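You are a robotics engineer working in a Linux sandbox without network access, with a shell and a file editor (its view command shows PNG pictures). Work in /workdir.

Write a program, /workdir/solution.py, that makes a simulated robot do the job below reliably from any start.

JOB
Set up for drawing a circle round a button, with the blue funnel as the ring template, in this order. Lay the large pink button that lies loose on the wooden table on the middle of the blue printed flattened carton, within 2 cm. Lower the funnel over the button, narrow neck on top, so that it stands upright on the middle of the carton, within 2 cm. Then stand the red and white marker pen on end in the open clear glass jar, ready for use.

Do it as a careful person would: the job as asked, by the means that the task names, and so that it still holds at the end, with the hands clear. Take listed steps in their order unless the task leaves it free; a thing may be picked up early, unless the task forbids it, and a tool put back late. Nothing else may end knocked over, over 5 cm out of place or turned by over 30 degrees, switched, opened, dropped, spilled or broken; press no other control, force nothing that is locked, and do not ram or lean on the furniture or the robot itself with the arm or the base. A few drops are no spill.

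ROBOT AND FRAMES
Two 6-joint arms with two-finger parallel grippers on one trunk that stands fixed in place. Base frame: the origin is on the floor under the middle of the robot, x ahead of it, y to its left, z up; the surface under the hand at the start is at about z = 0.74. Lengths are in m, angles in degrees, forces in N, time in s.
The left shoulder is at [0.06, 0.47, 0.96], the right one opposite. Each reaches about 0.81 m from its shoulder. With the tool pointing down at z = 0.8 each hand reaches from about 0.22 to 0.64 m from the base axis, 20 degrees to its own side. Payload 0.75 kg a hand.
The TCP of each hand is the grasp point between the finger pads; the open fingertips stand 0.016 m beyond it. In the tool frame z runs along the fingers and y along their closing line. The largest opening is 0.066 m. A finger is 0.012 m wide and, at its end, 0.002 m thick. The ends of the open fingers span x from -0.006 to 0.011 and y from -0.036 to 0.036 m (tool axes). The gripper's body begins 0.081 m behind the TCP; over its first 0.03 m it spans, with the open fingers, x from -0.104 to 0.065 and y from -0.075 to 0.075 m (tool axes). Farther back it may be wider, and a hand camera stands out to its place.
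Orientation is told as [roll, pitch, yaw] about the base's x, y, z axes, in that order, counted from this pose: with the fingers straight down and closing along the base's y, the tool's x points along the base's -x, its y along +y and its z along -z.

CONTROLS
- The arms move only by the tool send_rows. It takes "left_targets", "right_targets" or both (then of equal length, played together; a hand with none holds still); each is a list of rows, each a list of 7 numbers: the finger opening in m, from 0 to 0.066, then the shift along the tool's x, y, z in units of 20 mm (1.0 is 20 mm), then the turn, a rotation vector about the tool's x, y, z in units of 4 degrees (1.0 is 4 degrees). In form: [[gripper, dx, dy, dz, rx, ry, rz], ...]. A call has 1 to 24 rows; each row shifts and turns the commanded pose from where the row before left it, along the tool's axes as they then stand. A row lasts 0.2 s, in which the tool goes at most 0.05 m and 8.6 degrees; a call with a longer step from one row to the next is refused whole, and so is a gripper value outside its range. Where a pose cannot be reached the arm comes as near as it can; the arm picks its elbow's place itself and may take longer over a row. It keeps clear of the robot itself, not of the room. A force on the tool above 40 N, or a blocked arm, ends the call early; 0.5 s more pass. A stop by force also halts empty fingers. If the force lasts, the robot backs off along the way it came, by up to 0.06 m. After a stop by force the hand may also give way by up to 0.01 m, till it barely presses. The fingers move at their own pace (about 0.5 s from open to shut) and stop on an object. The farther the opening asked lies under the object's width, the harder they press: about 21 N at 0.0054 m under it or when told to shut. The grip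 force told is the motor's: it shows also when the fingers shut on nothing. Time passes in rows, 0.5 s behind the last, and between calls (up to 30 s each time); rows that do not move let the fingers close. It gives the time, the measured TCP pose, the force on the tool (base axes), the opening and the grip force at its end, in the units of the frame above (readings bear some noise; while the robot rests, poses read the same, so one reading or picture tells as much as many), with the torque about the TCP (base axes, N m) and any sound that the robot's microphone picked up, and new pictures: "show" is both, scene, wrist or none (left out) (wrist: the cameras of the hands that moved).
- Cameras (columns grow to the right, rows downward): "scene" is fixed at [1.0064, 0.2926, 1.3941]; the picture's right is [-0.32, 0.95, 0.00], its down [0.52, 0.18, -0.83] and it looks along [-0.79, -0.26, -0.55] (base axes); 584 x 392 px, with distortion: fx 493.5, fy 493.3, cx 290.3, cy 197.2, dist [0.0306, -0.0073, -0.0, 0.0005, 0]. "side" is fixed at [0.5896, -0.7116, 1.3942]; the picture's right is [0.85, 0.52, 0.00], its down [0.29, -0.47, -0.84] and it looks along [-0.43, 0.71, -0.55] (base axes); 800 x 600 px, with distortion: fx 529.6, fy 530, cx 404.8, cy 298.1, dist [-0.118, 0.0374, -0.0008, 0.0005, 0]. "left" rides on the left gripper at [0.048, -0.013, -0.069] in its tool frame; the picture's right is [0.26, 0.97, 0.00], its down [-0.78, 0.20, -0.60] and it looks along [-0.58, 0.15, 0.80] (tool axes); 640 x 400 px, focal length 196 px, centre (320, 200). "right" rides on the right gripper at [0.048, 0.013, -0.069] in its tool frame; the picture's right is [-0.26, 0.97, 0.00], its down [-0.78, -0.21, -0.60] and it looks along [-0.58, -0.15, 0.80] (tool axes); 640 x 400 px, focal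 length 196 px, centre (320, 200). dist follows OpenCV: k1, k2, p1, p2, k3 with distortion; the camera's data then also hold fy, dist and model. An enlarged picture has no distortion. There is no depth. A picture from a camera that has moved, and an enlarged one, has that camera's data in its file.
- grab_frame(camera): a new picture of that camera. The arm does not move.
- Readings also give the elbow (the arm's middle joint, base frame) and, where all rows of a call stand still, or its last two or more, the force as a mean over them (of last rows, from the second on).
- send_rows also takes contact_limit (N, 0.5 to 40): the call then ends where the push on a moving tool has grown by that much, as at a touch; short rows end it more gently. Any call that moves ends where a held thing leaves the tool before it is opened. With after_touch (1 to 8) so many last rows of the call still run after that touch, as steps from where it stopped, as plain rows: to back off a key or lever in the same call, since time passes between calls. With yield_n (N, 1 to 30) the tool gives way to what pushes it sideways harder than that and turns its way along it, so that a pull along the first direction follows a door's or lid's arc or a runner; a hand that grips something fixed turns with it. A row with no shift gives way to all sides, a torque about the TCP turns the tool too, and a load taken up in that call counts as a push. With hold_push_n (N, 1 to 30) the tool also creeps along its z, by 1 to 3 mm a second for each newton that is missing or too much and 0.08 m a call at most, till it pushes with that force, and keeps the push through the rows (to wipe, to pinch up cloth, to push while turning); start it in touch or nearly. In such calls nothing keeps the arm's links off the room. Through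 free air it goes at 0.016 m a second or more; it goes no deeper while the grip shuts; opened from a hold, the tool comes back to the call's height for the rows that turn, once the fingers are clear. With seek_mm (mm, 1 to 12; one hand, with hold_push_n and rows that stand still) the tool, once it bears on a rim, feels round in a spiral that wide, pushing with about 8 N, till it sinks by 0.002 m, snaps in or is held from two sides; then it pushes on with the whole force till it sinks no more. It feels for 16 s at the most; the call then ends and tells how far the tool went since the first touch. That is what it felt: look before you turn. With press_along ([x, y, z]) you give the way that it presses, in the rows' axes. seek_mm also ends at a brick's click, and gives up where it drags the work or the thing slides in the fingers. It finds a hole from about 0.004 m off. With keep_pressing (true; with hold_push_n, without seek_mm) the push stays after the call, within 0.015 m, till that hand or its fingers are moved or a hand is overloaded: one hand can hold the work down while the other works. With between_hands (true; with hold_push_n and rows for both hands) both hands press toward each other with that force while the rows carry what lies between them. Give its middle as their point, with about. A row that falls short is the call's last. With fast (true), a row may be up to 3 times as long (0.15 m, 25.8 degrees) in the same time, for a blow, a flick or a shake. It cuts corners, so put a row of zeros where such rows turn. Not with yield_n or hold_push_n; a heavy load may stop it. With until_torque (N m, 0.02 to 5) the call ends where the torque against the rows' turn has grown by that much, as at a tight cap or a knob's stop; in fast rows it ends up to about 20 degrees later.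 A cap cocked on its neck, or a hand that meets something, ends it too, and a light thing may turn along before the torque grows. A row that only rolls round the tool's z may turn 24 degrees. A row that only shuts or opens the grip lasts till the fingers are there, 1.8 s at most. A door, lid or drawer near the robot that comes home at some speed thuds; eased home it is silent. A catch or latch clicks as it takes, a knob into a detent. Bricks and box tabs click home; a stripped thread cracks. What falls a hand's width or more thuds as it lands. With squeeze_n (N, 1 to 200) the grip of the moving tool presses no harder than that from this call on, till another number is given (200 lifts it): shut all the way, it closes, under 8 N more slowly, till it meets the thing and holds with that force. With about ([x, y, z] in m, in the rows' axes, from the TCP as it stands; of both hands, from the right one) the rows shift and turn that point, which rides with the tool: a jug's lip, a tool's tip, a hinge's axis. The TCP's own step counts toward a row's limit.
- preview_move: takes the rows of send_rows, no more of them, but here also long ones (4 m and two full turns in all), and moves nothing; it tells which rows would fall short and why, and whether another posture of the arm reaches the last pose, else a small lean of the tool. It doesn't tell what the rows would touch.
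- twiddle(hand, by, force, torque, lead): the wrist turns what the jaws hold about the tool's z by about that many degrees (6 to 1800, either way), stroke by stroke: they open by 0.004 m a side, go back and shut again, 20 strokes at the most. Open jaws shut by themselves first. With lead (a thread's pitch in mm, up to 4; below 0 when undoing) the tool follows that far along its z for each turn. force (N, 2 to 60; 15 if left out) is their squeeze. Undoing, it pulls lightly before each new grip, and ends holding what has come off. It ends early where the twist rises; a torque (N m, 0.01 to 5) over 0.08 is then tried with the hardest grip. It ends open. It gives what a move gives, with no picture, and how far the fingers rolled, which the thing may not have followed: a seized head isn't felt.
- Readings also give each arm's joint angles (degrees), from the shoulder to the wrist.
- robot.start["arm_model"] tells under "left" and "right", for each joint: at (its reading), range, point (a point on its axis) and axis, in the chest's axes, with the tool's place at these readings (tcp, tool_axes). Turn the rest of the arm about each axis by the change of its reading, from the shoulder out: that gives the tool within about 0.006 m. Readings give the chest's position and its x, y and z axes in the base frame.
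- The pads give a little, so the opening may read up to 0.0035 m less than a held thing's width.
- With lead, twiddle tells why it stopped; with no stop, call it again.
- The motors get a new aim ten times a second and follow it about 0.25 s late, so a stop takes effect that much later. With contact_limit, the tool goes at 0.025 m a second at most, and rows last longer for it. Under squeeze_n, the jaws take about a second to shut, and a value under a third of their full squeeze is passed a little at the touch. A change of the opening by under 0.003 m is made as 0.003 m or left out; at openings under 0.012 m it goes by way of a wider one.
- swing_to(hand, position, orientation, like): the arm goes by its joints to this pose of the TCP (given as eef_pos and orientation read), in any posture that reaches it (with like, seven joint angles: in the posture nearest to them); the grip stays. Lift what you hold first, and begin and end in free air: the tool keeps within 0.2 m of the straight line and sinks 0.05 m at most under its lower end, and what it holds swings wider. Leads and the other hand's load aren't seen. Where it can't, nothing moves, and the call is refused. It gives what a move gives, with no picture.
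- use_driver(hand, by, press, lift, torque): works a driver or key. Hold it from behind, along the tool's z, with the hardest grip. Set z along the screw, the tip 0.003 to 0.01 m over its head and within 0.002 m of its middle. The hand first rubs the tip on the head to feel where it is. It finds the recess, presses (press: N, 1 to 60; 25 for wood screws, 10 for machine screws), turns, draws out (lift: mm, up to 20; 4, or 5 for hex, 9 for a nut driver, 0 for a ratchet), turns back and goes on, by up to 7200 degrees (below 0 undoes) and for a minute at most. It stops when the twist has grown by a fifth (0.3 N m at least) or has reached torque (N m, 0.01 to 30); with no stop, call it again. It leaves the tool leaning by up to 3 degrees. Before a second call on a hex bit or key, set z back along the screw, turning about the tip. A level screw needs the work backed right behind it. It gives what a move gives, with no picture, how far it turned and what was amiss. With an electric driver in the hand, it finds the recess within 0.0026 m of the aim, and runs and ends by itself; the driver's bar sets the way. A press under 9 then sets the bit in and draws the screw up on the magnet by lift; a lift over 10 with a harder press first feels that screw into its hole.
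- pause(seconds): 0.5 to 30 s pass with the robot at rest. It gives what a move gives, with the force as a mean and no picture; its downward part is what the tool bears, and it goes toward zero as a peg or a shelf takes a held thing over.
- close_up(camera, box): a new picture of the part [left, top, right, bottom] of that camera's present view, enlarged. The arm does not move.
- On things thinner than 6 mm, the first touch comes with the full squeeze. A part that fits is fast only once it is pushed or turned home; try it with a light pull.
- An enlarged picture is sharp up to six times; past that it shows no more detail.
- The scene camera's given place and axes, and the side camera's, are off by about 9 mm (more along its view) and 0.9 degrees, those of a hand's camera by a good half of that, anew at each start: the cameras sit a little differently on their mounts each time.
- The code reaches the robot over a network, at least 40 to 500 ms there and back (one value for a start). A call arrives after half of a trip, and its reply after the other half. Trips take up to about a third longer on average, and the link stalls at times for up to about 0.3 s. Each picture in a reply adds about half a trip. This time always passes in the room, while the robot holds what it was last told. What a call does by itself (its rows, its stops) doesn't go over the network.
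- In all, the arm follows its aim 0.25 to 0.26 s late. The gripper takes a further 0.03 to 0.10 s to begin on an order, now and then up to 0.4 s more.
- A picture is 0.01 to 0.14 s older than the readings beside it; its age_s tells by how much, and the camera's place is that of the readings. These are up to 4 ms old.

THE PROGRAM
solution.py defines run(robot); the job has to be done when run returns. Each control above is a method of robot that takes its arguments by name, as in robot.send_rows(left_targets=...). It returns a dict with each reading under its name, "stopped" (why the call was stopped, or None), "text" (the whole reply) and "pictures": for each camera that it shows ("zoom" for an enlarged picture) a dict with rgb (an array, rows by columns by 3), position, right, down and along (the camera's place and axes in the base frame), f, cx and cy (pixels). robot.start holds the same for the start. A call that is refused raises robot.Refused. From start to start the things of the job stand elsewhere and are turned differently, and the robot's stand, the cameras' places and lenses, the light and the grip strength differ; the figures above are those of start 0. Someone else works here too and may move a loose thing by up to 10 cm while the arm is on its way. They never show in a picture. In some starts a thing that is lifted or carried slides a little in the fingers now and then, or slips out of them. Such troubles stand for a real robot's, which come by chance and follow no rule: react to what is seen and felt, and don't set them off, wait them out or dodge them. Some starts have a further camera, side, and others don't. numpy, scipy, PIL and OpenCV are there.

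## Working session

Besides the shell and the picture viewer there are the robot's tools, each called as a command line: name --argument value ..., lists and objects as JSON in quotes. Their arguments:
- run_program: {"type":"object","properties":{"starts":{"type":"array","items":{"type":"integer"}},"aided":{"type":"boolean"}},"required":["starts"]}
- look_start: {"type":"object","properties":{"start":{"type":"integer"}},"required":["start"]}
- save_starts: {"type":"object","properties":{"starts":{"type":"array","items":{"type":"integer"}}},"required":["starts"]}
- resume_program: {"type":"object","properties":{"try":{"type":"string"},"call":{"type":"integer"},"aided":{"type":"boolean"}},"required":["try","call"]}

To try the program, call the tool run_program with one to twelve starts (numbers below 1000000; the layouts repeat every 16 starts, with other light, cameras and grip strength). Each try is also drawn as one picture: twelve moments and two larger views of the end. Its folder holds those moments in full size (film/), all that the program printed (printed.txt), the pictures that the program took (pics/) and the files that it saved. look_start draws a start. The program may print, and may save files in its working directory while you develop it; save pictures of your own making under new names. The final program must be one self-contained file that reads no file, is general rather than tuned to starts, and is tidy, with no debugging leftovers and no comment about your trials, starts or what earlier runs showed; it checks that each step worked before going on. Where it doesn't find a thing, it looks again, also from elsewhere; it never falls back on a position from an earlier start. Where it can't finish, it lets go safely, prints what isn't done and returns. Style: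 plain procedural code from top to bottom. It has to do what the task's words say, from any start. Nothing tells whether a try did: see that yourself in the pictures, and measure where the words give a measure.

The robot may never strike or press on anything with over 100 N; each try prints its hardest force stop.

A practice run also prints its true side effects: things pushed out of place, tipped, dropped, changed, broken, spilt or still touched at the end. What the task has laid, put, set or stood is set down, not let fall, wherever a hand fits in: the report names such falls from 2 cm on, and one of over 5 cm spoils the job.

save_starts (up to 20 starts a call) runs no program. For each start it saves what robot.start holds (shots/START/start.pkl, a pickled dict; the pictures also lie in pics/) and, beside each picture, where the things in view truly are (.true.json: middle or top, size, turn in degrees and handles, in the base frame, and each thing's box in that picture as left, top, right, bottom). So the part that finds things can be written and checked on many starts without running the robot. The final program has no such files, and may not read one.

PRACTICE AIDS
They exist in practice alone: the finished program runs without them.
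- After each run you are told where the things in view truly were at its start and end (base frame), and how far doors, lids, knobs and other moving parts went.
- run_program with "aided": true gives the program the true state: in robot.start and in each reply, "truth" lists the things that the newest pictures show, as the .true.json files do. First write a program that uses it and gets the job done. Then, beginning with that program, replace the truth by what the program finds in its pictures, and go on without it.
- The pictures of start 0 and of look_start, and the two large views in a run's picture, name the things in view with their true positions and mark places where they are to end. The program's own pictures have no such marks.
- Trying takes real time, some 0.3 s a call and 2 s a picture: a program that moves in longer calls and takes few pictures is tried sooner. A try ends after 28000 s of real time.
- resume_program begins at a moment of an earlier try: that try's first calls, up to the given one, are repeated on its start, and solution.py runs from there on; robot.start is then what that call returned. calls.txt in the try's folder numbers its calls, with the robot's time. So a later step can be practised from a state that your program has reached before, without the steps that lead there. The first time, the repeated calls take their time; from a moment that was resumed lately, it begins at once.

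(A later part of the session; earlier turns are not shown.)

View /workdir/dev/m1.png

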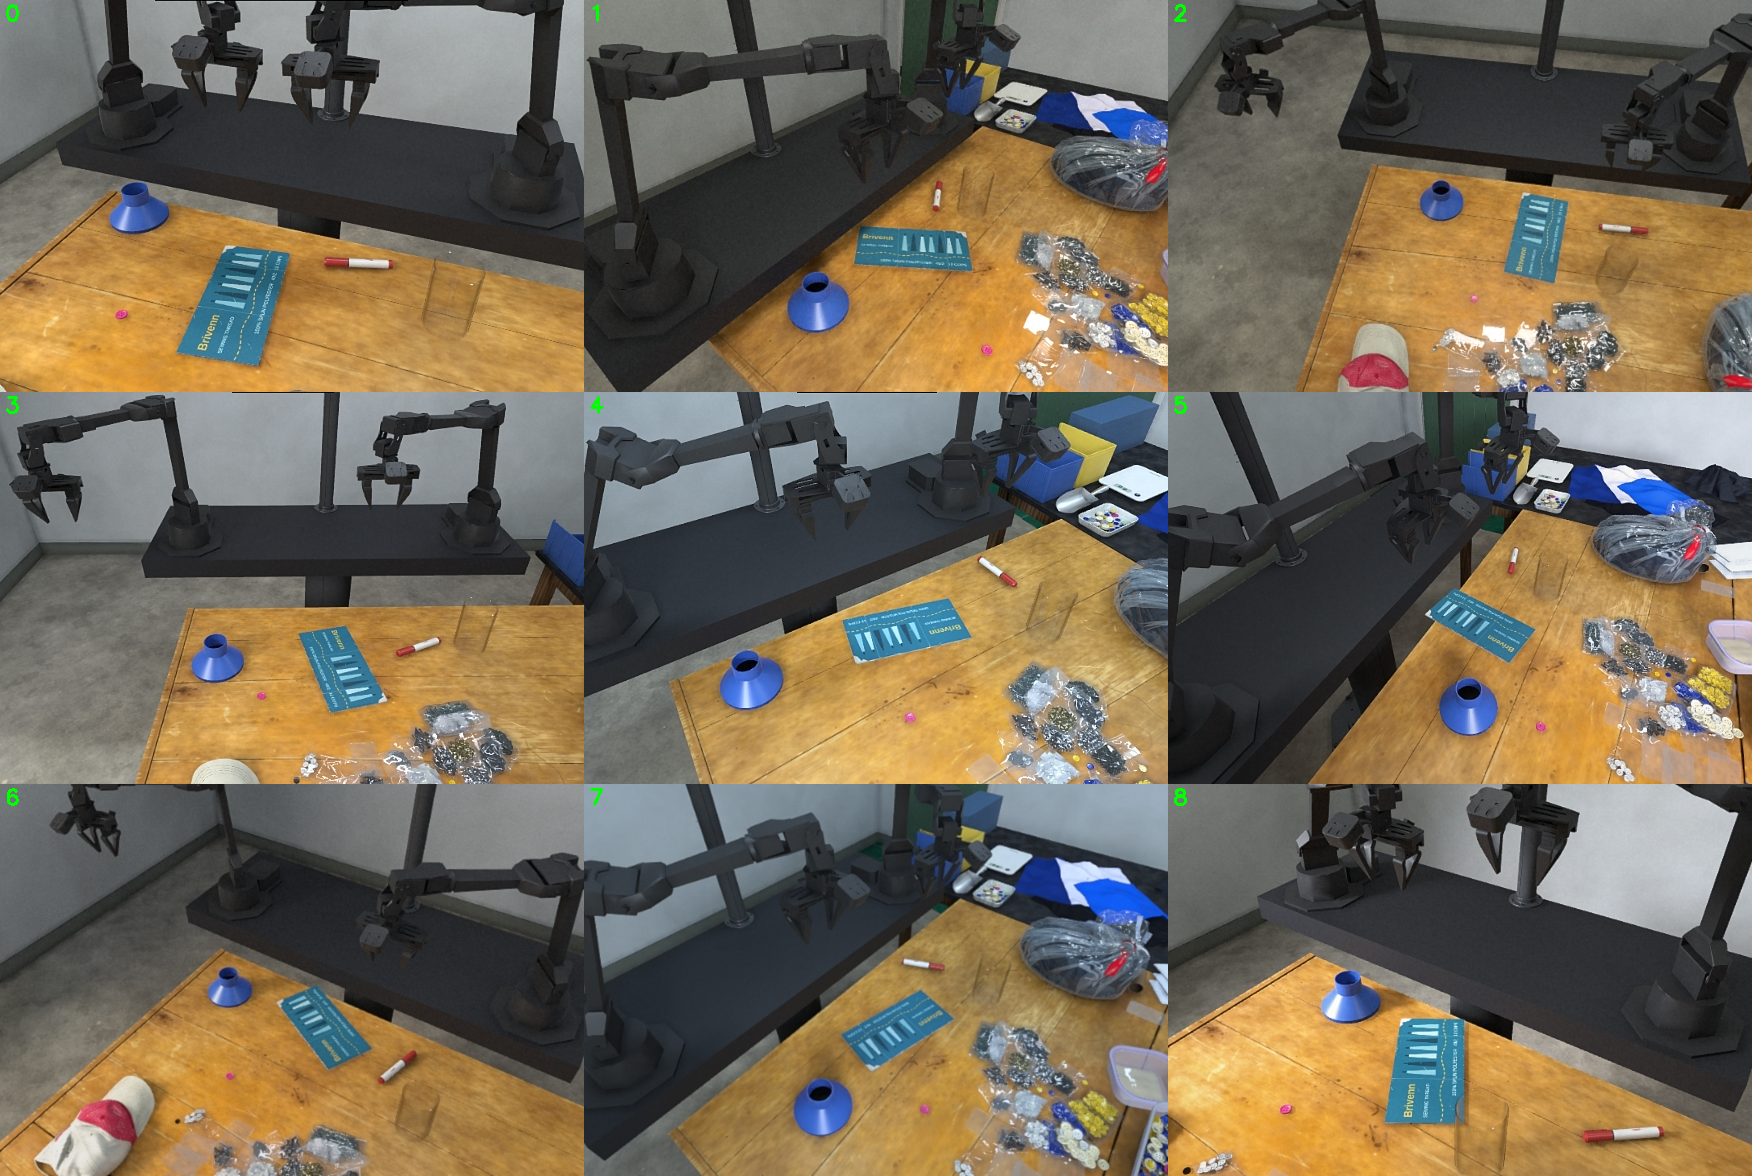

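View /workdir/dev/m2.png

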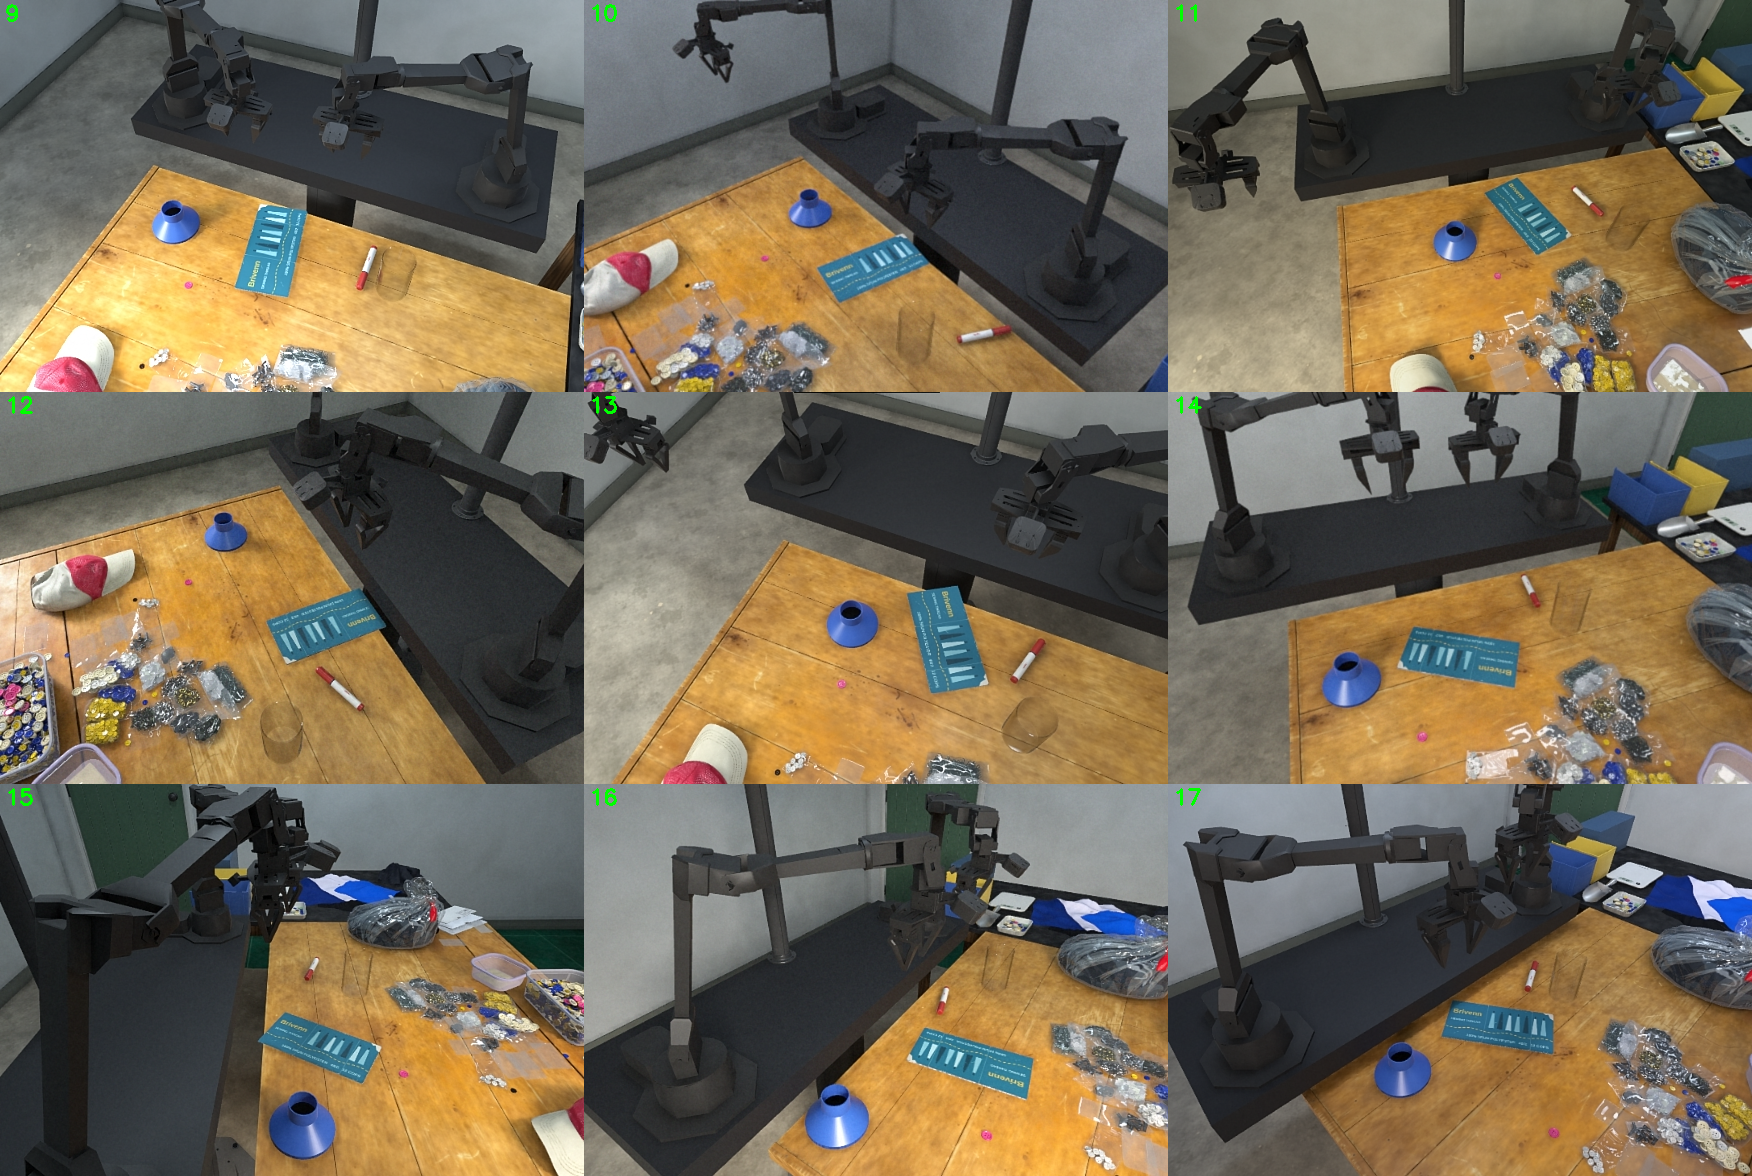

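View /workdir/dev/m3.png

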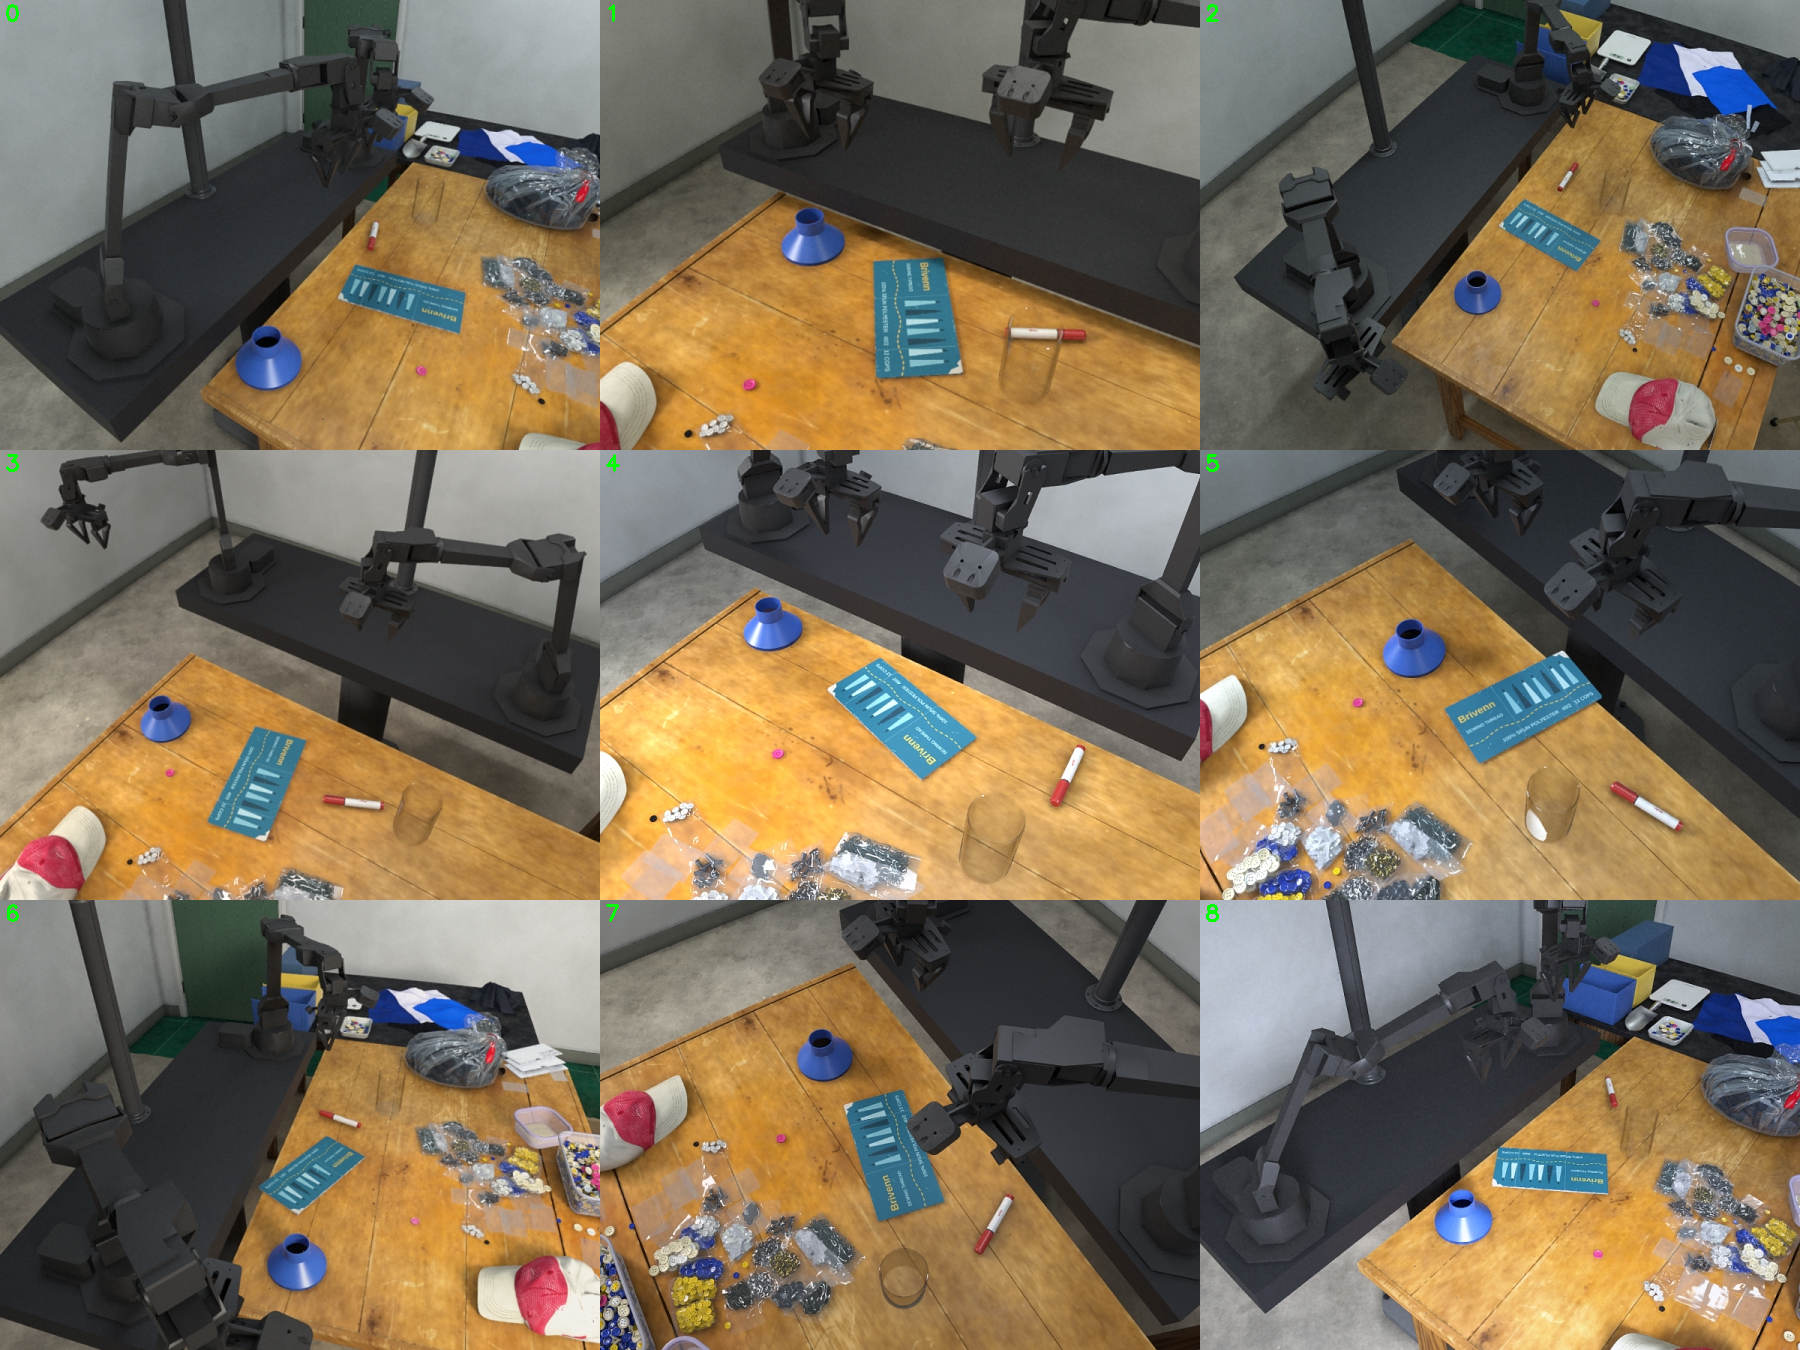

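save_starts --starts '[100,101,102,103,104,105,106,107,108,109,110,111,112,113,114,115,116,117,118,119]'

```text
shots/100: start.pkl, pics/000_scene.true.json, pics/000_right.true.json, pics/000_left.true.json, pics/000_side.true.json
shots/101: start.pkl, pics/000_scene.true.json, pics/000_right.true.json, pics/000_left.true.json, pics/000_side.true.json
shots/102: start.pkl, pics/000_scene.true.json, pics/000_right.true.json, pics/000_left.true.json, pics/000_side.true.json
shots/103: start.pkl, pics/000_scene.true.json, pics/000_right.true.json, pics/000_left.true.json, pics/000_side.true.json
shots/104: start.pkl, pics/000_scene.true.json, pics/000_right.true.json, pics/000_left.true.json, pics/000_side.true.json
shots/105: start.pkl, pics/000_scene.true.json, pics/000_right.true.json, pics/000_left.true.json, pics/000_side.true.json
shots/106: start.pkl, pics/000_scene.true.json, pics/000_right.true.json, pics/000_left.true.json, pics/000_side.true.json
shots/107: start.pkl, pics/000_scene.true.json, pics/000_right.true.json, pics/000_left.true.json, pics/000_side.true.json
shots/108: start.pkl, pics/000_scene.true.json, pics/000_right.true.json, pics/000_left.true.json, pics/000_side.true.json
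shots/109: start.pkl, pics/000_scene.true.json, pics/000_right.true.json, pics/000_left.true.json, pics/000_side.true.json
shots/110: start.pkl, pics/000_scene.true.json, pics/000_right.true.json, pics/000_left.true.json, pics/000_side.true.json
shots/111: start.pkl, pics/000_scene.true.json, pics/000_right.true.json, pics/000_left.true.json, pics/000_side.true.json
shots/112: start.pkl, pics/000_scene.true.json, pics/000_right.true.json, pics/000_left.true.json, pics/000_side.true.json
shots/113: start.pkl, pics/000_scene.true.json, pics/000_right.true.json, pics/000_left.true.json, pics/000_side.true.json
shots/114: start.pkl, pics/000_scene.true.json, pics/000_right.true.json, pics/000_left.true.json, pics/000_side.true.json
shots/115: start.pkl, pics/000_scene.true.json, pics/000_right.true.json, pics/000_left.true.json, pics/000_side.true.json
shots/116: start.pkl, pics/000_scene.true.json, pics/000_right.true.json, pics/000_left.true.json, pics/000_side.true.json
shots/117: start.pkl, pics/000_scene.true.json, pics/000_right.true.json, pics/000_left.true.json, pics/000_side.true.json
shots/118: start.pkl, pics/000_scene.true.json, pics/000_right.true.json, pics/000_left.true.json, pics/000_side.true.json
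shots/119: start.pkl, pics/000_scene.true.json, pics/000_right.true.json, pics/000_left.true.json, pics/000_side.true.json
```

```bash
cd /workdir && cat > solution.py <<'E'
import numpy as np, pickle, os, time
from scipy.spatial.transform import Rotation as Rot
D=np.diag([-1.,1,-1])
def pose(r,h):
    return np.array(r[h+'_eef_pos']), Rot.from_euler('xyz',r[h+'_orientation'],degrees=True).as_matrix()@D
def run(robot):
    log=[]
    print(os.getcwd(), os.path.exists('/workdir/dev'), os.cpu_count())
    def show(tag,r,h='right'):
        log.append((tag,r))
        print(tag, r['t'], r[h+'_eef_pos'], r[h+'_orientation'], r[h+'_ft_force'], r[h+'_grip_width'], r[h+'_joint angles'], r['stopped'])
    r=robot.start; show('start',r)
    print(r.get('truth'))
    for i in range(2):
        r=robot.send_rows(right_targets=[[0.066,0,0,0,0,0,0]]*2); show('zero',r)
    print(r['text']); print(r.keys())
    r=robot.send_rows(right_targets=[[0.066,-1,0,0,0,0,0]]*5); show('x+0.1',r)
    for i in range(2):
        r=robot.send_rows(right_targets=[[0.066,0,0,0,0,0,0]]*2); show('zero',r)
    r=robot.send_rows(right_targets=[[0.066,0,0,1,0,0,0]]*5); show('down 0.1',r)
    r=robot.pause(seconds=1); show('pause',r)
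    for i in range(5):
        r=robot.send_rows(right_targets=[[0.066,0,0.1,0,0,0,0]]); show('y+2mm',r)
    for i in range(5):
        r=robot.send_rows(right_targets=[[0.066,0,-0.1,0,0,0,0]]); show('y-2mm',r)
    for i in range(5):
        r=robot.send_rows(right_targets=[[0.066,0,0,-0.1,0,0,0]]); show('z+2mm',r)
    for i in range(5):
        r=robot.send_rows(right_targets=[[0.066,0,0,0.1,0,0,0]]); show('z-2mm',r)
    r=robot.preview_move(right_targets=[[0.066,-5,0,0,0,0,0]]*5); print(r)
    r=robot.swing_to(hand='right',position=[0.45,-0.2,0.9],orientation=[0,0,30]); show('swing',r); print(r['text'])
    r=robot.grab_frame(camera='right'); print({k:v for k,v in r.items() if k!='pictures'}); log.append(('f',r))
    r=robot.close_up(camera='right',box=[220,100,420,300]); print(r['text'],{k:(v if k!='rgb' else v.shape) for k,v in r['pictures']['zoom'].items()}); log.append(('z',r))
    r=robot.close_up(camera='scene',box=[400,240,510,350]); print({k:(v if k!='rgb' else v.shape) for k,v in r['pictures']['zoom'].items()}); log.append(('z',r))
    r=robot.close_up(camera='scene',box=[95,170,185,245]); print({k:(v if k!='rgb' else v.shape) for k,v in r['pictures']['zoom'].items()}); log.append(('z',r))
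    r=robot.close_up(camera='scene',box=[0,0,584,392]); print({k:(v if k!='rgb' else v.shape) for k,v in r['pictures']['zoom'].items()}); log.append(('z',r))
    r=robot.close_up(camera='right',box=[0,0,640,400]); print({k:(v if k!='rgb' else v.shape) for k,v in r['pictures']['zoom'].items()}); log.append(('z',r))
    r=robot.send_rows(right_targets=[[0.03,0,0,1,0,0,0]]*6,show='wrist'); show('down 0.12',r)
    r=robot.send_rows(right_targets=[[0.03,0,0,0.2,0,0,0]]*12,contact_limit=4,show='wrist'); show('touch',r); print(r['text'])
    for i in range(4):
        r=robot.send_rows(right_targets=[[0.03,0,0,0.1,0,0,0]]); show('z-2mm',r)
    r=robot.close_up(camera='scene',box=[90,220,210,320]); log.append(('z',r))
    for i in range(10):
        r=robot.send_rows(right_targets=[[0.03,0,0,-0.1,0,0,0]]); show('z+2mm',r)
    r=robot.send_rows(right_targets=[[0.0,0,0,-1,0,0,0]]*4,show='wrist'); show('up',r)
    pickle.dump(log,open('log.pkl','wb'))
E
```

```text
(no output)
```

run_program --starts '[0]' --aided true

```text
start 0: the program ran to its end; ended at 53 s after 53 calls; force stops 0; side effects: none; picture: runs/003_start0/film.png
truly, at the start (base frame, m): large button middle [0.535, -0.19, 0.742], turned -97.0 degrees; blue flattened carton middle [0.429, -0.008, 0.742], turned -172.0 degrees; wide funnel middle [0.268, -0.325, 0.777], turned 14.0 degrees; marker pen middle [0.27, 0.18, 0.749], turned -74.0 degrees; glass storage jar middle [0.367, 0.356, 0.806], turned 85.0 degrees
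truly, at the end (base frame, m): large button middle [0.535, -0.19, 0.742], turned -97.0 degrees; blue flattened carton middle [0.429, -0.008, 0.742], turned -172.0 degrees; wide funnel middle [0.268, -0.325, 0.777], turned 14.0 degrees; marker pen middle [0.27, 0.18, 0.749], turned -74.0 degrees; glass storage jar middle [0.367, 0.356, 0.806], turned 85.0 degrees; bag of a few white buttons middle [0.731, -0.084, 0.743], turned 90.0 degrees; small button middle [0.754, -0.144, 0.741], turned 90.0 degrees; zip bag middle [0.715, -0.005, 0.743]; zip bag middle [0.78, -0.062, 0.742]; bag of black buttons middle [0.695, 0.073, 0.744], turned 90.0 degrees; bag of cord locks middle [0.764, -0.001, 0.746], turned 90.0 degrees; zip bag middle [0.72, 0.067, 0.747]; bag of black cord ends middle [0.665, 0.121, 0.747], turned 90.0 degrees; zip bag middle [0.821, -0.066, 0.741]; zip bag middle [0.833, -0.053, 0.74]; bag of small white buttons middle [0.787, 0.037, 0.753], turned 90.0 degrees
t_eef_pos: [0.4493, -0.2008, 0.7555]
right_orientation: [-0.2, 0.4, 30.4]
right_ft_force: [1.8, 1.4, 2.8]
right_ft_torque: [0.15, -0.07, 0.03]
right_grip_width: 0.0299
right_grip_force: 0.2
right_joint angles: [34.7, 41.4, 0.0, 88.0, -0.3, 51.0, 4.5]
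right_elbow: [0.26, -0.331, 1.146]
right joints allow a turn about the tool's z of: [170.0, -180.0]
chest position: [-0.0001, -0.0, 0.9601]
chest axes: [[1.0, 0.0, 0.0002], [0.0, 1.0, 0.0], [-0.0002, 0.0, 1.0]]
stopped in row 8 (right hand): the force on the tool changed by as much as was asked; the commanded pose now lies on the row's line, as far along as the tool got
z-2mm 38.8 [0.4493, -0.2009, 0.7556] [-0.2, 0.4, 30.4] [1.5, 1.1, 3.7] 0.0299 [34.7, 41.4, 0.0, 88.0, -0.3, 51.0, 4.5] None
z-2mm 39.7 [0.4493, -0.2008, 0.7555] [-0.2, 0.4, 30.4] [0.9, 1.2, 7.3] 0.0299 [34.7, 41.4, 0.0, 88.1, -0.3, 51.0, 4.5] None
z-2mm 40.6 [0.4494, -0.2008, 0.7555] [-0.2, 0.3, 30.5] [-0.1, -2.0, 10.9] 0.0299 [34.7, 41.4, 0.0, 88.1, -0.3, 50.9, 4.4] None
z-2mm 41.6 [0.4495, -0.2007, 0.7554] [-0.2, 0.3, 30.6] [-3.5, -2.7, 12.3] 0.0299 [34.7, 41.4, 0.0, 88.1, -0.3, 50.9, 4.3] None
z+2mm 42.9 [0.4495, -0.2007, 0.7554] [-0.2, 0.3, 30.6] [2.7, 1.9, 12.3] 0.0297 [34.7, 41.4, 0.0, 88.1, -0.3, 50.8, 4.3] None
z+2mm 43.9 [0.4494, -0.2008, 0.7554] [-0.2, 0.3, 30.6] [-4.3, -3.0, 7.9] 0.0299 [34.7, 41.4, 0.0, 88.1, -0.3, 50.8, 4.3] None
z+2mm 44.8 [0.4494, -0.2008, 0.7555] [-0.2, 0.3, 30.6] [-1.6, -1.6, 5.9] 0.0299 [34.7, 41.4, 0.0, 88.1, -0.3, 50.8, 4.3] None
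z+2mm 45.8 [0.4494, -0.2008, 0.7555] [-0.2, 0.3, 30.6] [-1.9, -1.9, 3.0] 0.0299 [34.7, 41.3, 0.0, 88.1, -0.3, 50.8, 4.3] None
z+2mm 46.7 [0.4493, -0.2008, 0.7556] [-0.2, 0.3, 30.5] [-0.5, -0.2, -0.3] 0.0299 [34.7, 41.3, 0.0, 88.1, -0.2, 50.9, 4.3] None
z+2mm 47.7 [0.4492, -0.2009, 0.7557] [-0.2, 0.3, 30.4] [7.2, 4.3, -4.0] 0.0301 [34.7, 41.3, 0.0, 88.2, -0.2, 50.9, 4.5] None
z+2mm 48.7 [0.4483, -0.2016, 0.7555] [-0.2, 0.6, 30.3] [1.8, 1.3, -5.9] 0.0301 [34.7, 41.3, 0.0, 88.2, -0.2, 51.2, 4.5] None
z+2mm 49.6 [0.448, -0.2018, 0.7557] [-0.3, 0.7, 30.3] [4.2, 2.1, -5.8] 0.0301 [34.7, 41.3, 0.0, 88.2, -0.2, 51.3, 4.5] None
z+2mm 50.6 [0.4471, -0.2021, 0.7557] [-0.3, 0.9, 30.3] [7.2, 4.7, -7.3] 0.0301 [34.7, 41.3, 0.0, 88.2, -0.2, 51.5, 4.5] None
z+2mm 51.5 [0.4465, -0.2029, 0.756] [-0.3, 1.2, 30.3] [6.8, 7.0, -7.6] 0.0301 [34.7, 41.2, 0.0, 88.2, -0.2, 51.8, 4.5] None
up 53.1 [0.4453, -0.2038, 0.8327] [-0.4, 2.2, 30.3] [-1.9, -2.4, -8.2] 0.0 [34.8, 33.2, 0.0, 86.0, -0.3, 63.1, 4.5] None
```

```bash
cd /workdir && ls runs/003_start0 runs/003_start0/pics && cut -c1-900 runs/003_start0/printed.txt | grep -v "^left_\|^chest" | head -110
```

```text
runs/003_start0:
calls.txt
film
film.png
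log.pkl
pics
printed.txt
solution.py

runs/003_start0/pics:
000_left.json
000_left.png
000_right.json
000_right.png
000_scene.json
000_scene.png
000_side.json
000_side.png
035_right.json
035_right.png
036_zoom.json
036_zoom.png
037_zoom.json
037_zoom.png
038_zoom.json
038_zoom.png
039_zoom.json
039_zoom.png
040_zoom.json
040_zoom.png
041_right.json
041_right.png
043_right.json
043_right.png
049_zoom.json
049_zoom.png
062_right.json
062_right.png
/workdir/runs/003_start0 True 2
start 0.0 [0.2761, -0.0883, 1.0567] [-0.6, 0.3, 0.2] [0.1, -0.1, -1.1] 0.0661 [60.5, 16.4, 0.0, 68.7, 0.0, 95.5, 60.2] None
[{'name': 'large button', 'centre': [0.535, -0.19, 0.742], 'size': [0.021, 0.02, 0.004], 'yaw': -97.0, 'tilt': 0, 'foot_top_z': [0.74, 0.744]}, {'name': 'blue flattened carton', 'centre': [0.429, -0.008, 0.742], 'size': [0.279, 0.138, 0.004], 'yaw': -172.0, 'tilt': 0, 'foot_top_z': [0.74, 0.744]}, {'name': 'wide funnel', 'centre': [0.268, -0.325, 0.777], 'size': [0.13, 0.13, 0.075], 'yaw': 14.0, 'tilt': 0, 'foot_top_z': [0.74, 0.815]}, {'name': 'marker pen', 'centre': [0.27, 0.18, 0.749], 'size': [0.135, 0.02, 0.018], 'yaw': -74.0, 'tilt': 0, 'foot_top_z': [0.74, 0.758]}, {'name': 'glass storage jar', 'centre': [0.367, 0.356, 0.806], 'size': [0.08, 0.08, 0.131], 'yaw': 85.0, 'tilt': 0, 'foot_top_z': [0.74, 0.871]}]
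zero 1.1 [0.2761, -0.0884, 1.0567] [-0.6, 0.3, 0.2] [-0.1, 0.2, 0.6] 0.0661 [60.5, 16.4, 0.0, 68.7, 0.0, 95.5, 60.2] None
zero 2.2 [0.2761, -0.0884, 1.0567] [-0.5, 0.3, 0.2] [1.2, 0.8, 0.3] 0.0661 [60.5, 16.4, 0.0, 68.7, 0.0, 95.5, 60.2] None
t: 2.2
right_eef_pos: [0.2761, -0.0884, 1.0567]
right_orientation: [-0.5, 0.3, 0.2]
right_ft_force: [1.2, 0.8, 0.3]
right_mean force: [0.24, 0.46, 0.69]
right_ft_torque: [-0.19, 0.08, -0.06]
right_grip_width: 0.0661
right_grip_force: 0.2
right_joint angles: [60.5, 16.4, 0.0, 68.7, 0.0, 95.5, 60.2]
right_elbow: [0.1301, -0.347, 1.2309]
right joints allow a turn about the tool's z of: [110.0, -230.0]
dict_keys(['stopped', 'text', 't', 'left_eef_pos', 'left_orientation', 'left_ft_force', 'left_mean force', 'left_ft_torque', 'left_grip_width', 'left_grip_force', 'left_joint angles', 'left_elbow', 'right_eef_pos', 'right_orientation', 'right_ft_force', 'right_mean force', 'right_ft_torque', 'right_grip_width', 'right_grip_force', 'right_joint angles', 'right_elbow', "right joints allow a turn about the tool's z of", 'chest position', 'chest axes', 'truth', 'pictures'])
x+0.1 4.0 [0.374, -0.0897, 1.0589] [0.0, 0.1, 0.1] [-17.3, -19.6, -12.2] 0.0661 [50.4, 30.0, 0.0, 46.9, 0.1, 103.3, 50.3] None
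zero 5.2 [0.3744, -0.0897, 1.0588] [0.0, 0.1, 0.2] [-16.9, -18.4, -11.6] 0.0661 [50.3, 30.1, 0.0, 46.7, 0.1, 103.4, 50.2] None
zero 6.3 [0.3745, -0.0897, 1.0589] [0.0, 0.1, 0.1] [-15.0, -16.3, -11.1] 0.0661 [50.3, 30.1, 0.0, 46.6, 0.1, 103.4, 50.2] None
down 0.1 8.1 [0.3765, -0.0886, 0.9492] [-1.1, 1.0, 0.2] [11.7, 16.2, 3.3] 0.0661 [50.3, 30.4, 0.0, 67.2, 0.1, 83.9, 50.0] None
pause 9.8 [0.3762, -0.0892, 0.9481] [-1.1, 1.1, 0.2] [12.5, 15.5, 2.5] 0.0661 [50.2, 30.4, 0.0, 67.5, 0.1, 83.7, 50.0] None
y+2mm 10.8 [0.3762, -0.0892, 0.9482] [-1.1, 1.0, 0.2] [0.2, -0.4, -3.1] 0.0661 [50.2, 30.4, 0.0, 67.5, 0.1, 83.7, 50.0] None
y+2mm 11.7 [0.3772, -0.0878, 0.9508] [-0.7, 0.8, 0.2] [-8.7, -11.0, -7.0] 0.0661 [50.2, 30.3, 0.0, 67.0, 0.1, 83.8, 50.0] None
y+2mm 12.7 [0.377, -0.0852, 0.9537] [-0.4, 0.5, 0.2] [-11.0, -14.9, -6.9] 0.0661 [50.5, 30.3, 0.0, 66.4, 0.2, 83.9, 50.2] None
y+2mm 13.7 [0.3768, -0.0832, 0.9571] [-0.2, 0.3, 0.2] [-13.2, -17.6, -7.0] 0.0661 [50.6, 30.3, 0.0, 65.8, 0.2, 84.2, 50.4] None
y+2mm 14.6 [0.376, -0.081, 0.9594] [0.0, 0.2, 0.2] [-13.3, -17.6, -5.2] 0.0661 [50.9, 30.4, 0.0, 65.3, 0.2, 84.5, 50.6] None
y-2mm 15.6 [0.376, -0.0809, 0.9595] [0.0, 0.2, 0.2] [-3.4, -5.1, -0.9] 0.0661 [50.9, 30.4, 0.0, 65.3, 0.2, 84.5, 50.6] None
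y-2mm 16.6 [0.3758, -0.0812, 0.9589] [-0.1, 0.2, 0.2] [6.1, 7.6, 5.5] 0.0661 [50.9, 30.4, 0.0, 65.4, 0.2, 84.5, 50.6] None
y-2mm 17.5 [0.375, -0.0833, 0.9559] [-0.5, 0.5, 0.2] [8.3, 10.8, 6.6] 0.0661 [50.8, 30.4, 0.0, 65.9, 0.2, 84.4, 50.5] None
y-2mm 18.5 [0.3748, -0.0852, 0.9528] [-0.7, 0.8, 0.2] [10.6, 12.3, 4.9] 0.0661 [50.6, 30.4, 0.0, 66.5, 0.2, 84.2, 50.4] None
y-2mm 19.5 [0.3755, -0.0874, 0.9493] [-0.9, 0.9, 0.2] [10.9, 14.7, 3.6] 0.0661 [50.4, 30.4, 0.0, 67.2, 0.2, 83.8, 50.2] None
z+2mm 20.4 [0.3757, -0.0878, 0.9491] [-0.9, 0.9, 0.2] [4.5, 5.6, -2.2] 0.0661 [50.4, 30.4, 0.0, 67.3, 0.2, 83.7, 50.1] None
z+2mm 21.4 [0.375, -0.0885, 0.9494] [-1.2, 1.1, 0.2] [-0.2, 0.9, -5.9] 0.0661 [50.4, 30.3, 0.0, 67.3, 0.2, 84.0, 50.1] None
z+2mm 22.3 [0.3744, -0.0893, 0.9498] [-1.3, 1.3, 0.2] [-4.9, -4.3, -8.4] 0.0661 [50.4, 30.3, 0.0, 67.2, 0.2, 84.3, 50.1] None
z+2mm 23.3 [0.3747, -0.0894, 0.952] [-1.3, 1.3, 0.2] [-5.9, -4.5, -8.5] 0.0661 [50.4, 30.3, 0.0, 66.9, 0.2, 84.7, 50.1] None
z+2mm 24.2 [0.3743, -0.0895, 0.9528] [-1.4, 1.4, 0.2] [-2.5, -4.6, -8.5] 0.0661 [50.4, 30.3, 0.0, 66.8, 0.2, 85.0, 50.1] None
z-2mm 25.2 [0.3744, -0.0894, 0.9532] [-1.4, 1.3, 0.2] [1.2, 1.4, -3.7] 0.0661 [50.4, 30.3, 0.0, 66.7, 0.2, 85.0, 50.1] None
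z-2mm 26.2 [0.3749, -0.0891, 0.9533] [-1.2, 1.2, 0.2] [8.5, 11.1, 1.6] 0.0661 [50.4, 30.2, 0.0, 66.7, 0.2, 84.8, 50.1] None
z-2mm 27.2 [0.3754, -0.0884, 0.9533] [-1.0, 1.0, 0.2] [9.8, 12.3, 3.5] 0.0661 [50.4, 30.2, 0.0, 66.7, 0.2, 84.5, 50.1] None
z-2mm 28.2 [0.3753, -0.0885, 0.9518] [-1.0, 1.0, 0.2] [12.5, 15.0, 4.3] 0.0661 [50.4, 30.2, 0.0, 67.0, 0.2, 84.2, 50.1] None
z-2mm 29.1 [0.3756, -0.0884, 0.9501] [-0.9, 0.9, 0.2] [11.4, 14.6, 3.2] 0.0661 [50.3, 30.2, 0.0, 67.4, 0.2, 83.7, 50.1] None
{'stopped': None, 'text': 'right hand would fall short: row 2, 3, 4, 5 (row 2: the arm is stretched; short by 0.09 m and 0.0 degrees; no clear posture reaches the last pose from here)', 'right hand would fall short': 'row 2, 3, 4, 5 (row 2: the arm is stretched; short by 0.09 m and 0.0 degrees; no clear posture reaches the last pose from here)', 'truth': [{'name': 'large button', 'centre': [0.535, -0.19, 0.742], 'size': [0.021, 0.02, 0.004], 'yaw': -97.0, 'tilt': 0, 'foot_top_z': [0.74, 0.744]}, {'name': 'blue flattened carton', 'centre': [0.429, -0.008, 0.742], 'size': [0.279, 0.138, 0.004], 'yaw': -172.0, 'tilt': 0, 'foot_top_z': [0.74, 0.744]}, {'name': 'wide funnel', 'centre': [0.268, -0.325, 0.777], 'size': [0.13, 0.13, 0.075], 'yaw': 14.0, 'tilt': 0, 'foot_top_z': [0.74, 0.815]}, {'name': 'marker pen', 'centre': [0.27, 0.18, 0.749], 'size': [0.135, 0.02, 0.018], 'yaw': -74.0, 'tilt
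swing 30.9 [0.4466, -0.201, 0.8793] [-0.1, 2.7, 29.9] [16.0, 13.8, -1.9] 0.0661 [34.8, 30.1, 0.0, 81.6, 0.1, 71.0, 4.7] None
t: 30.9
right_eef_pos: [0.4466, -0.201, 0.8793]
right_orientation: [-0.1, 2.7, 29.9]
right_ft_force: [16.0, 13.8, -1.9]
right_ft_torque: [-0.28, 0.35, -0.01]
right_grip_width: 0.0661
right_grip_force: 0.1
right_joint angles: [34.8, 30.1, 0.0, 81.6, 0.1, 71.0, 4.7]
right_elbow: [0.226, -0.3549, 1.19]
{'stopped': None, 'text': 'taken', 'taken': '', 'truth': [{'name': 'large button', 'centre': [0.535, -0.19, 0.742], 'size': [0.021, 0.02, 0.004], 'yaw': -97.0, 'tilt': 0, 'foot_top_z': [0.74, 0.744]}, {'name': 'blue flattened carton', 'centre': [0.429, -0.008, 0.742], 'size': [0.279, 0.138, 0.004], 'yaw': -172.0, 'tilt': 0, 'foot_top_z': [0.74, 0.744]}, {'name': 'wide funnel', 'centre': [0.268, -0.325, 0.777], 'size': [0.13, 0.13, 0.075], 'yaw': 14.0, 'tilt': 0, 'foot_top_z': [0.74, 0.815]}, {'name': 'marker pen', 'centre': [0.27, 0.18, 0.749], 'size': [0.135, 0.02, 0.018], 'yaw': -74.0, 'tilt': 0, 'foot_top_z': [0.74, 0.758]}, {'name': 'glass storage jar', 'centre': [0.367, 0.356, 0.806], 'size': [0.08, 0.08, 0.131], 'yaw': 85.0, 'tilt': 0, 'foot_top_z': [0.74, 0.871]}, {'name': 'bag of a few white buttons', 'centre': [0.731, -0.084, 0.743], 'size': [0.12, 0.086, 0.007], 'yaw': 90.0, 't
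2.00 times; it has an f, cx and cy of its own {'position': array([ 0.4018, -0.2126,  0.951 ]), 'right': array([-0.264 ,  0.9645, -0.0125]), 'down': array([0.7963, 0.2252, 0.5614]), 'along': array([ 0.5443,  0.1382, -0.8274]), 'f': 392.5, 'cx': 320.0, 'cy': 200.0, 'age_s': 0.035, 'rgb': (400, 640, 3)}
{'position': array([1.0064, 0.2926, 1.3941]), 'right': array([-0.3167,  0.9485,  0.    ]), 'down': array([ 0.5245,  0.1751, -0.8332]), 'along': array([-0.7903, -0.2639, -0.5529]), 'f': 1763.1, 'cx': -293.0, 'cy': -152.2, 'age_s': 0.074, 'rgb': (391, 584, 3)}
{'position': array([1.0064, 0.2926, 1.3941]), 'right': array([-0.3167,  0.9485,  0.    ]), 'down': array([ 0.5245,  0.1751, -0.8332]), 'along': array([-0.7903, -0.2639, -0.5529]), 'f': 2580.3, 'cx': 1075.2, 'cy': 141.9, 'age_s': 0.075, 'rgb': (391, 584, 3)}
{'position': array([1.0064, 0.2926, 1.3941]), 'right': array([-0.3167,  0.9485,  0.    ]), 'down': array([ 0.5245,  0.1751, -0.8332]), 'along': array([-0.7903, -0.2639, -0.5529]), 'f': 495.4, 'cx': 290.5, 'cy': 196.7, 'age_s': 0.045, 'rgb': (391, 584, 3)}
{'position': array([ 0.4019, -0.2128,  0.951 ]), 'right': array([-0.2648,  0.9642, -0.015 ]), 'down': array([0.7953, 0.2271, 0.5621]), 'along': array([ 0.5454,  0.137 , -0.8269]), 'f': 196.2, 'cx': 320.0, 'cy': 200.0, 'age_s': 0.033, 'rgb': (400, 640, 3)}
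down 0.12 35.1 [0.4494, -0.201, 0.7786] [-0.2, 0.5, 30.2] [3.8, 2.1, 6.2] 0.0301 [34.7, 38.7, 0.0, 87.8, -0.2, 54.0, 4.6] None
touch 37.7 [0.4493, -0.2008, 0.7555] [-0.2, 0.4, 30.4] [1.8, 1.4, 2.8] 0.0299 [34.7, 41.4, 0.0, 88.0, -0.3, 51.0, 4.5] stopped in row 8 (right hand): the force on the tool changed by as much as was asked; the commanded pose now lies on the row's line, as far along as the tool got
t: 37.7
right_eef_pos: [0.4493, -0.2008, 0.7555]
right_orientation: [-0.2, 0.4, 30.4]
right_ft_force: [1.8, 1.4, 2.8]
right_ft_torque: [0.15, -0.07, 0.03]
right_grip_width: 0.0299
right_grip_force: 0.2
right_joint angles: [34.7, 41.4, 0.0, 88.0, -0.3, 51.0, 4.5]
right_elbow: [0.26, -0.331, 1.146]
right joints allow a turn about the tool's z of: [170.0, -180.0]
stopped in row 8 (right hand): the force on the tool changed by as much as was asked; the commanded pose now lies on the row's line, as far along as the tool got
z-2mm 38.8 [0.4493, -0.2009, 0.7556] [-0.2, 0.4, 30.4] [1.5, 1.1, 3.7] 0.0299 [34.7, 41.4, 0.0, 88.0, -0.3, 51.0, 4.5] None
z-2mm 39.7 [0.4493, -0.2008, 0.7555] [-0.2, 0.4, 30.4] [0.9, 1.2, 7.3] 0.0299 [34.7, 41.4, 0.0, 88.1, -0.3, 51.0, 4.5] None
z-2mm 40.6 [0.4494, -0.2008, 0.7555] [-0.2, 0.3, 30.5] [-0.1, -2.0, 10.9] 0.0299 [34.7, 41.4, 0.0, 88.1, -0.3, 50.9, 4.4] None
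z-2mm 41.6 [0.4495, -0.2007, 0.7554] [-0.2, 0.3, 30.6] [-3.5, -2.7, 12.3] 0.0299 [34.7, 41.4, 0.0, 88.1, -0.3, 50.9, 4.3] None
z+2mm 42.9 [0.4495, -0.2007, 0.7554] [-0.2, 0.3, 30.6] [2.7, 1.9, 12.3] 0.0297 [34.7, 41.4, 0.0, 88.1, -0.3, 50.8, 4.3] None
z+2mm 43.9 [0.4494, -0.2008, 0.7554] [-0.2, 0.3, 30.6] [-4.3, -3.0, 7.9] 0.0299 [34.7, 41.4, 0.0, 88.1, -0.3, 50.8, 4.3] None
z+2mm 44.8 [0.4494, -0.2008, 0.7555] [-0.2, 0.3, 30.6] [-1.6, -1.6, 5.9] 0.0299 [34.7, 41.4, 0.0, 88.1, -0.3, 50.8, 4.3] None
z+2mm 45.8 [0.4494, -0.2008, 0.7555] [-0.2, 0.3, 30.6] [-1.9, -1.9, 3.0] 0.0299 [34.7, 41.3, 0.0, 88.1, -0.3, 50.8, 4.3] None
z+2mm 46.7 [0.4493, -0.2008, 0.7556] [-0.2, 0.3, 30.5] [-0.5, -0.2, -0.3] 0.0299 [34.7, 41.3, 0.0, 88.1, -0.2, 50.9, 4.3] None
z+2mm 47.7 [0.4492, -0.2009, 0.7557] [-0.2, 0.3, 30.4] [7.2, 4.3, -4.0] 0.0301 [34.7, 41.3, 0.0, 88.2, -0.2, 50.9, 4.5] None
z+2mm 48.7 [0.4483, -0.2016, 0.7555] [-0.2, 0.6, 30.3] [1.8, 1.3, -5.9] 0.0301 [34.7, 41.3, 0.0, 88.2, -0.2, 51.2, 4.5] None
z+2mm 49.6 [0.448, -0.2018, 0.7557] [-0.3, 0.7, 30.3] [4.2, 2.1, -5.8] 0.0301 [34.7, 41.3, 0.0, 88.2, -0.2, 51.3, 4.5] None
z+2mm 50.6 [0.4471, -0.2021, 0.7557] [-0.3, 0.9, 30.3] [7.2, 4.7, -7.3] 0.0301 [34.7, 41.3, 0.0, 88.2, -0.2, 51.5, 4.5] None
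z+2mm 51.5 [0.4465, -0.2029, 0.756] [-0.3, 1.2, 30.3] [6.8, 7.0, -7.6] 0.0301 [34.7, 41.2, 0.0, 88.2, -0.2, 51.8, 4.5] None
up 53.1 [0.4453, -0.2038, 0.8327] [-0.4, 2.2, 30.3] [-1.9, -2.4, -8.2] 0.0 [34.8, 33.2, 0.0, 86.0, -0.3, 63.1, 4.5] None
```

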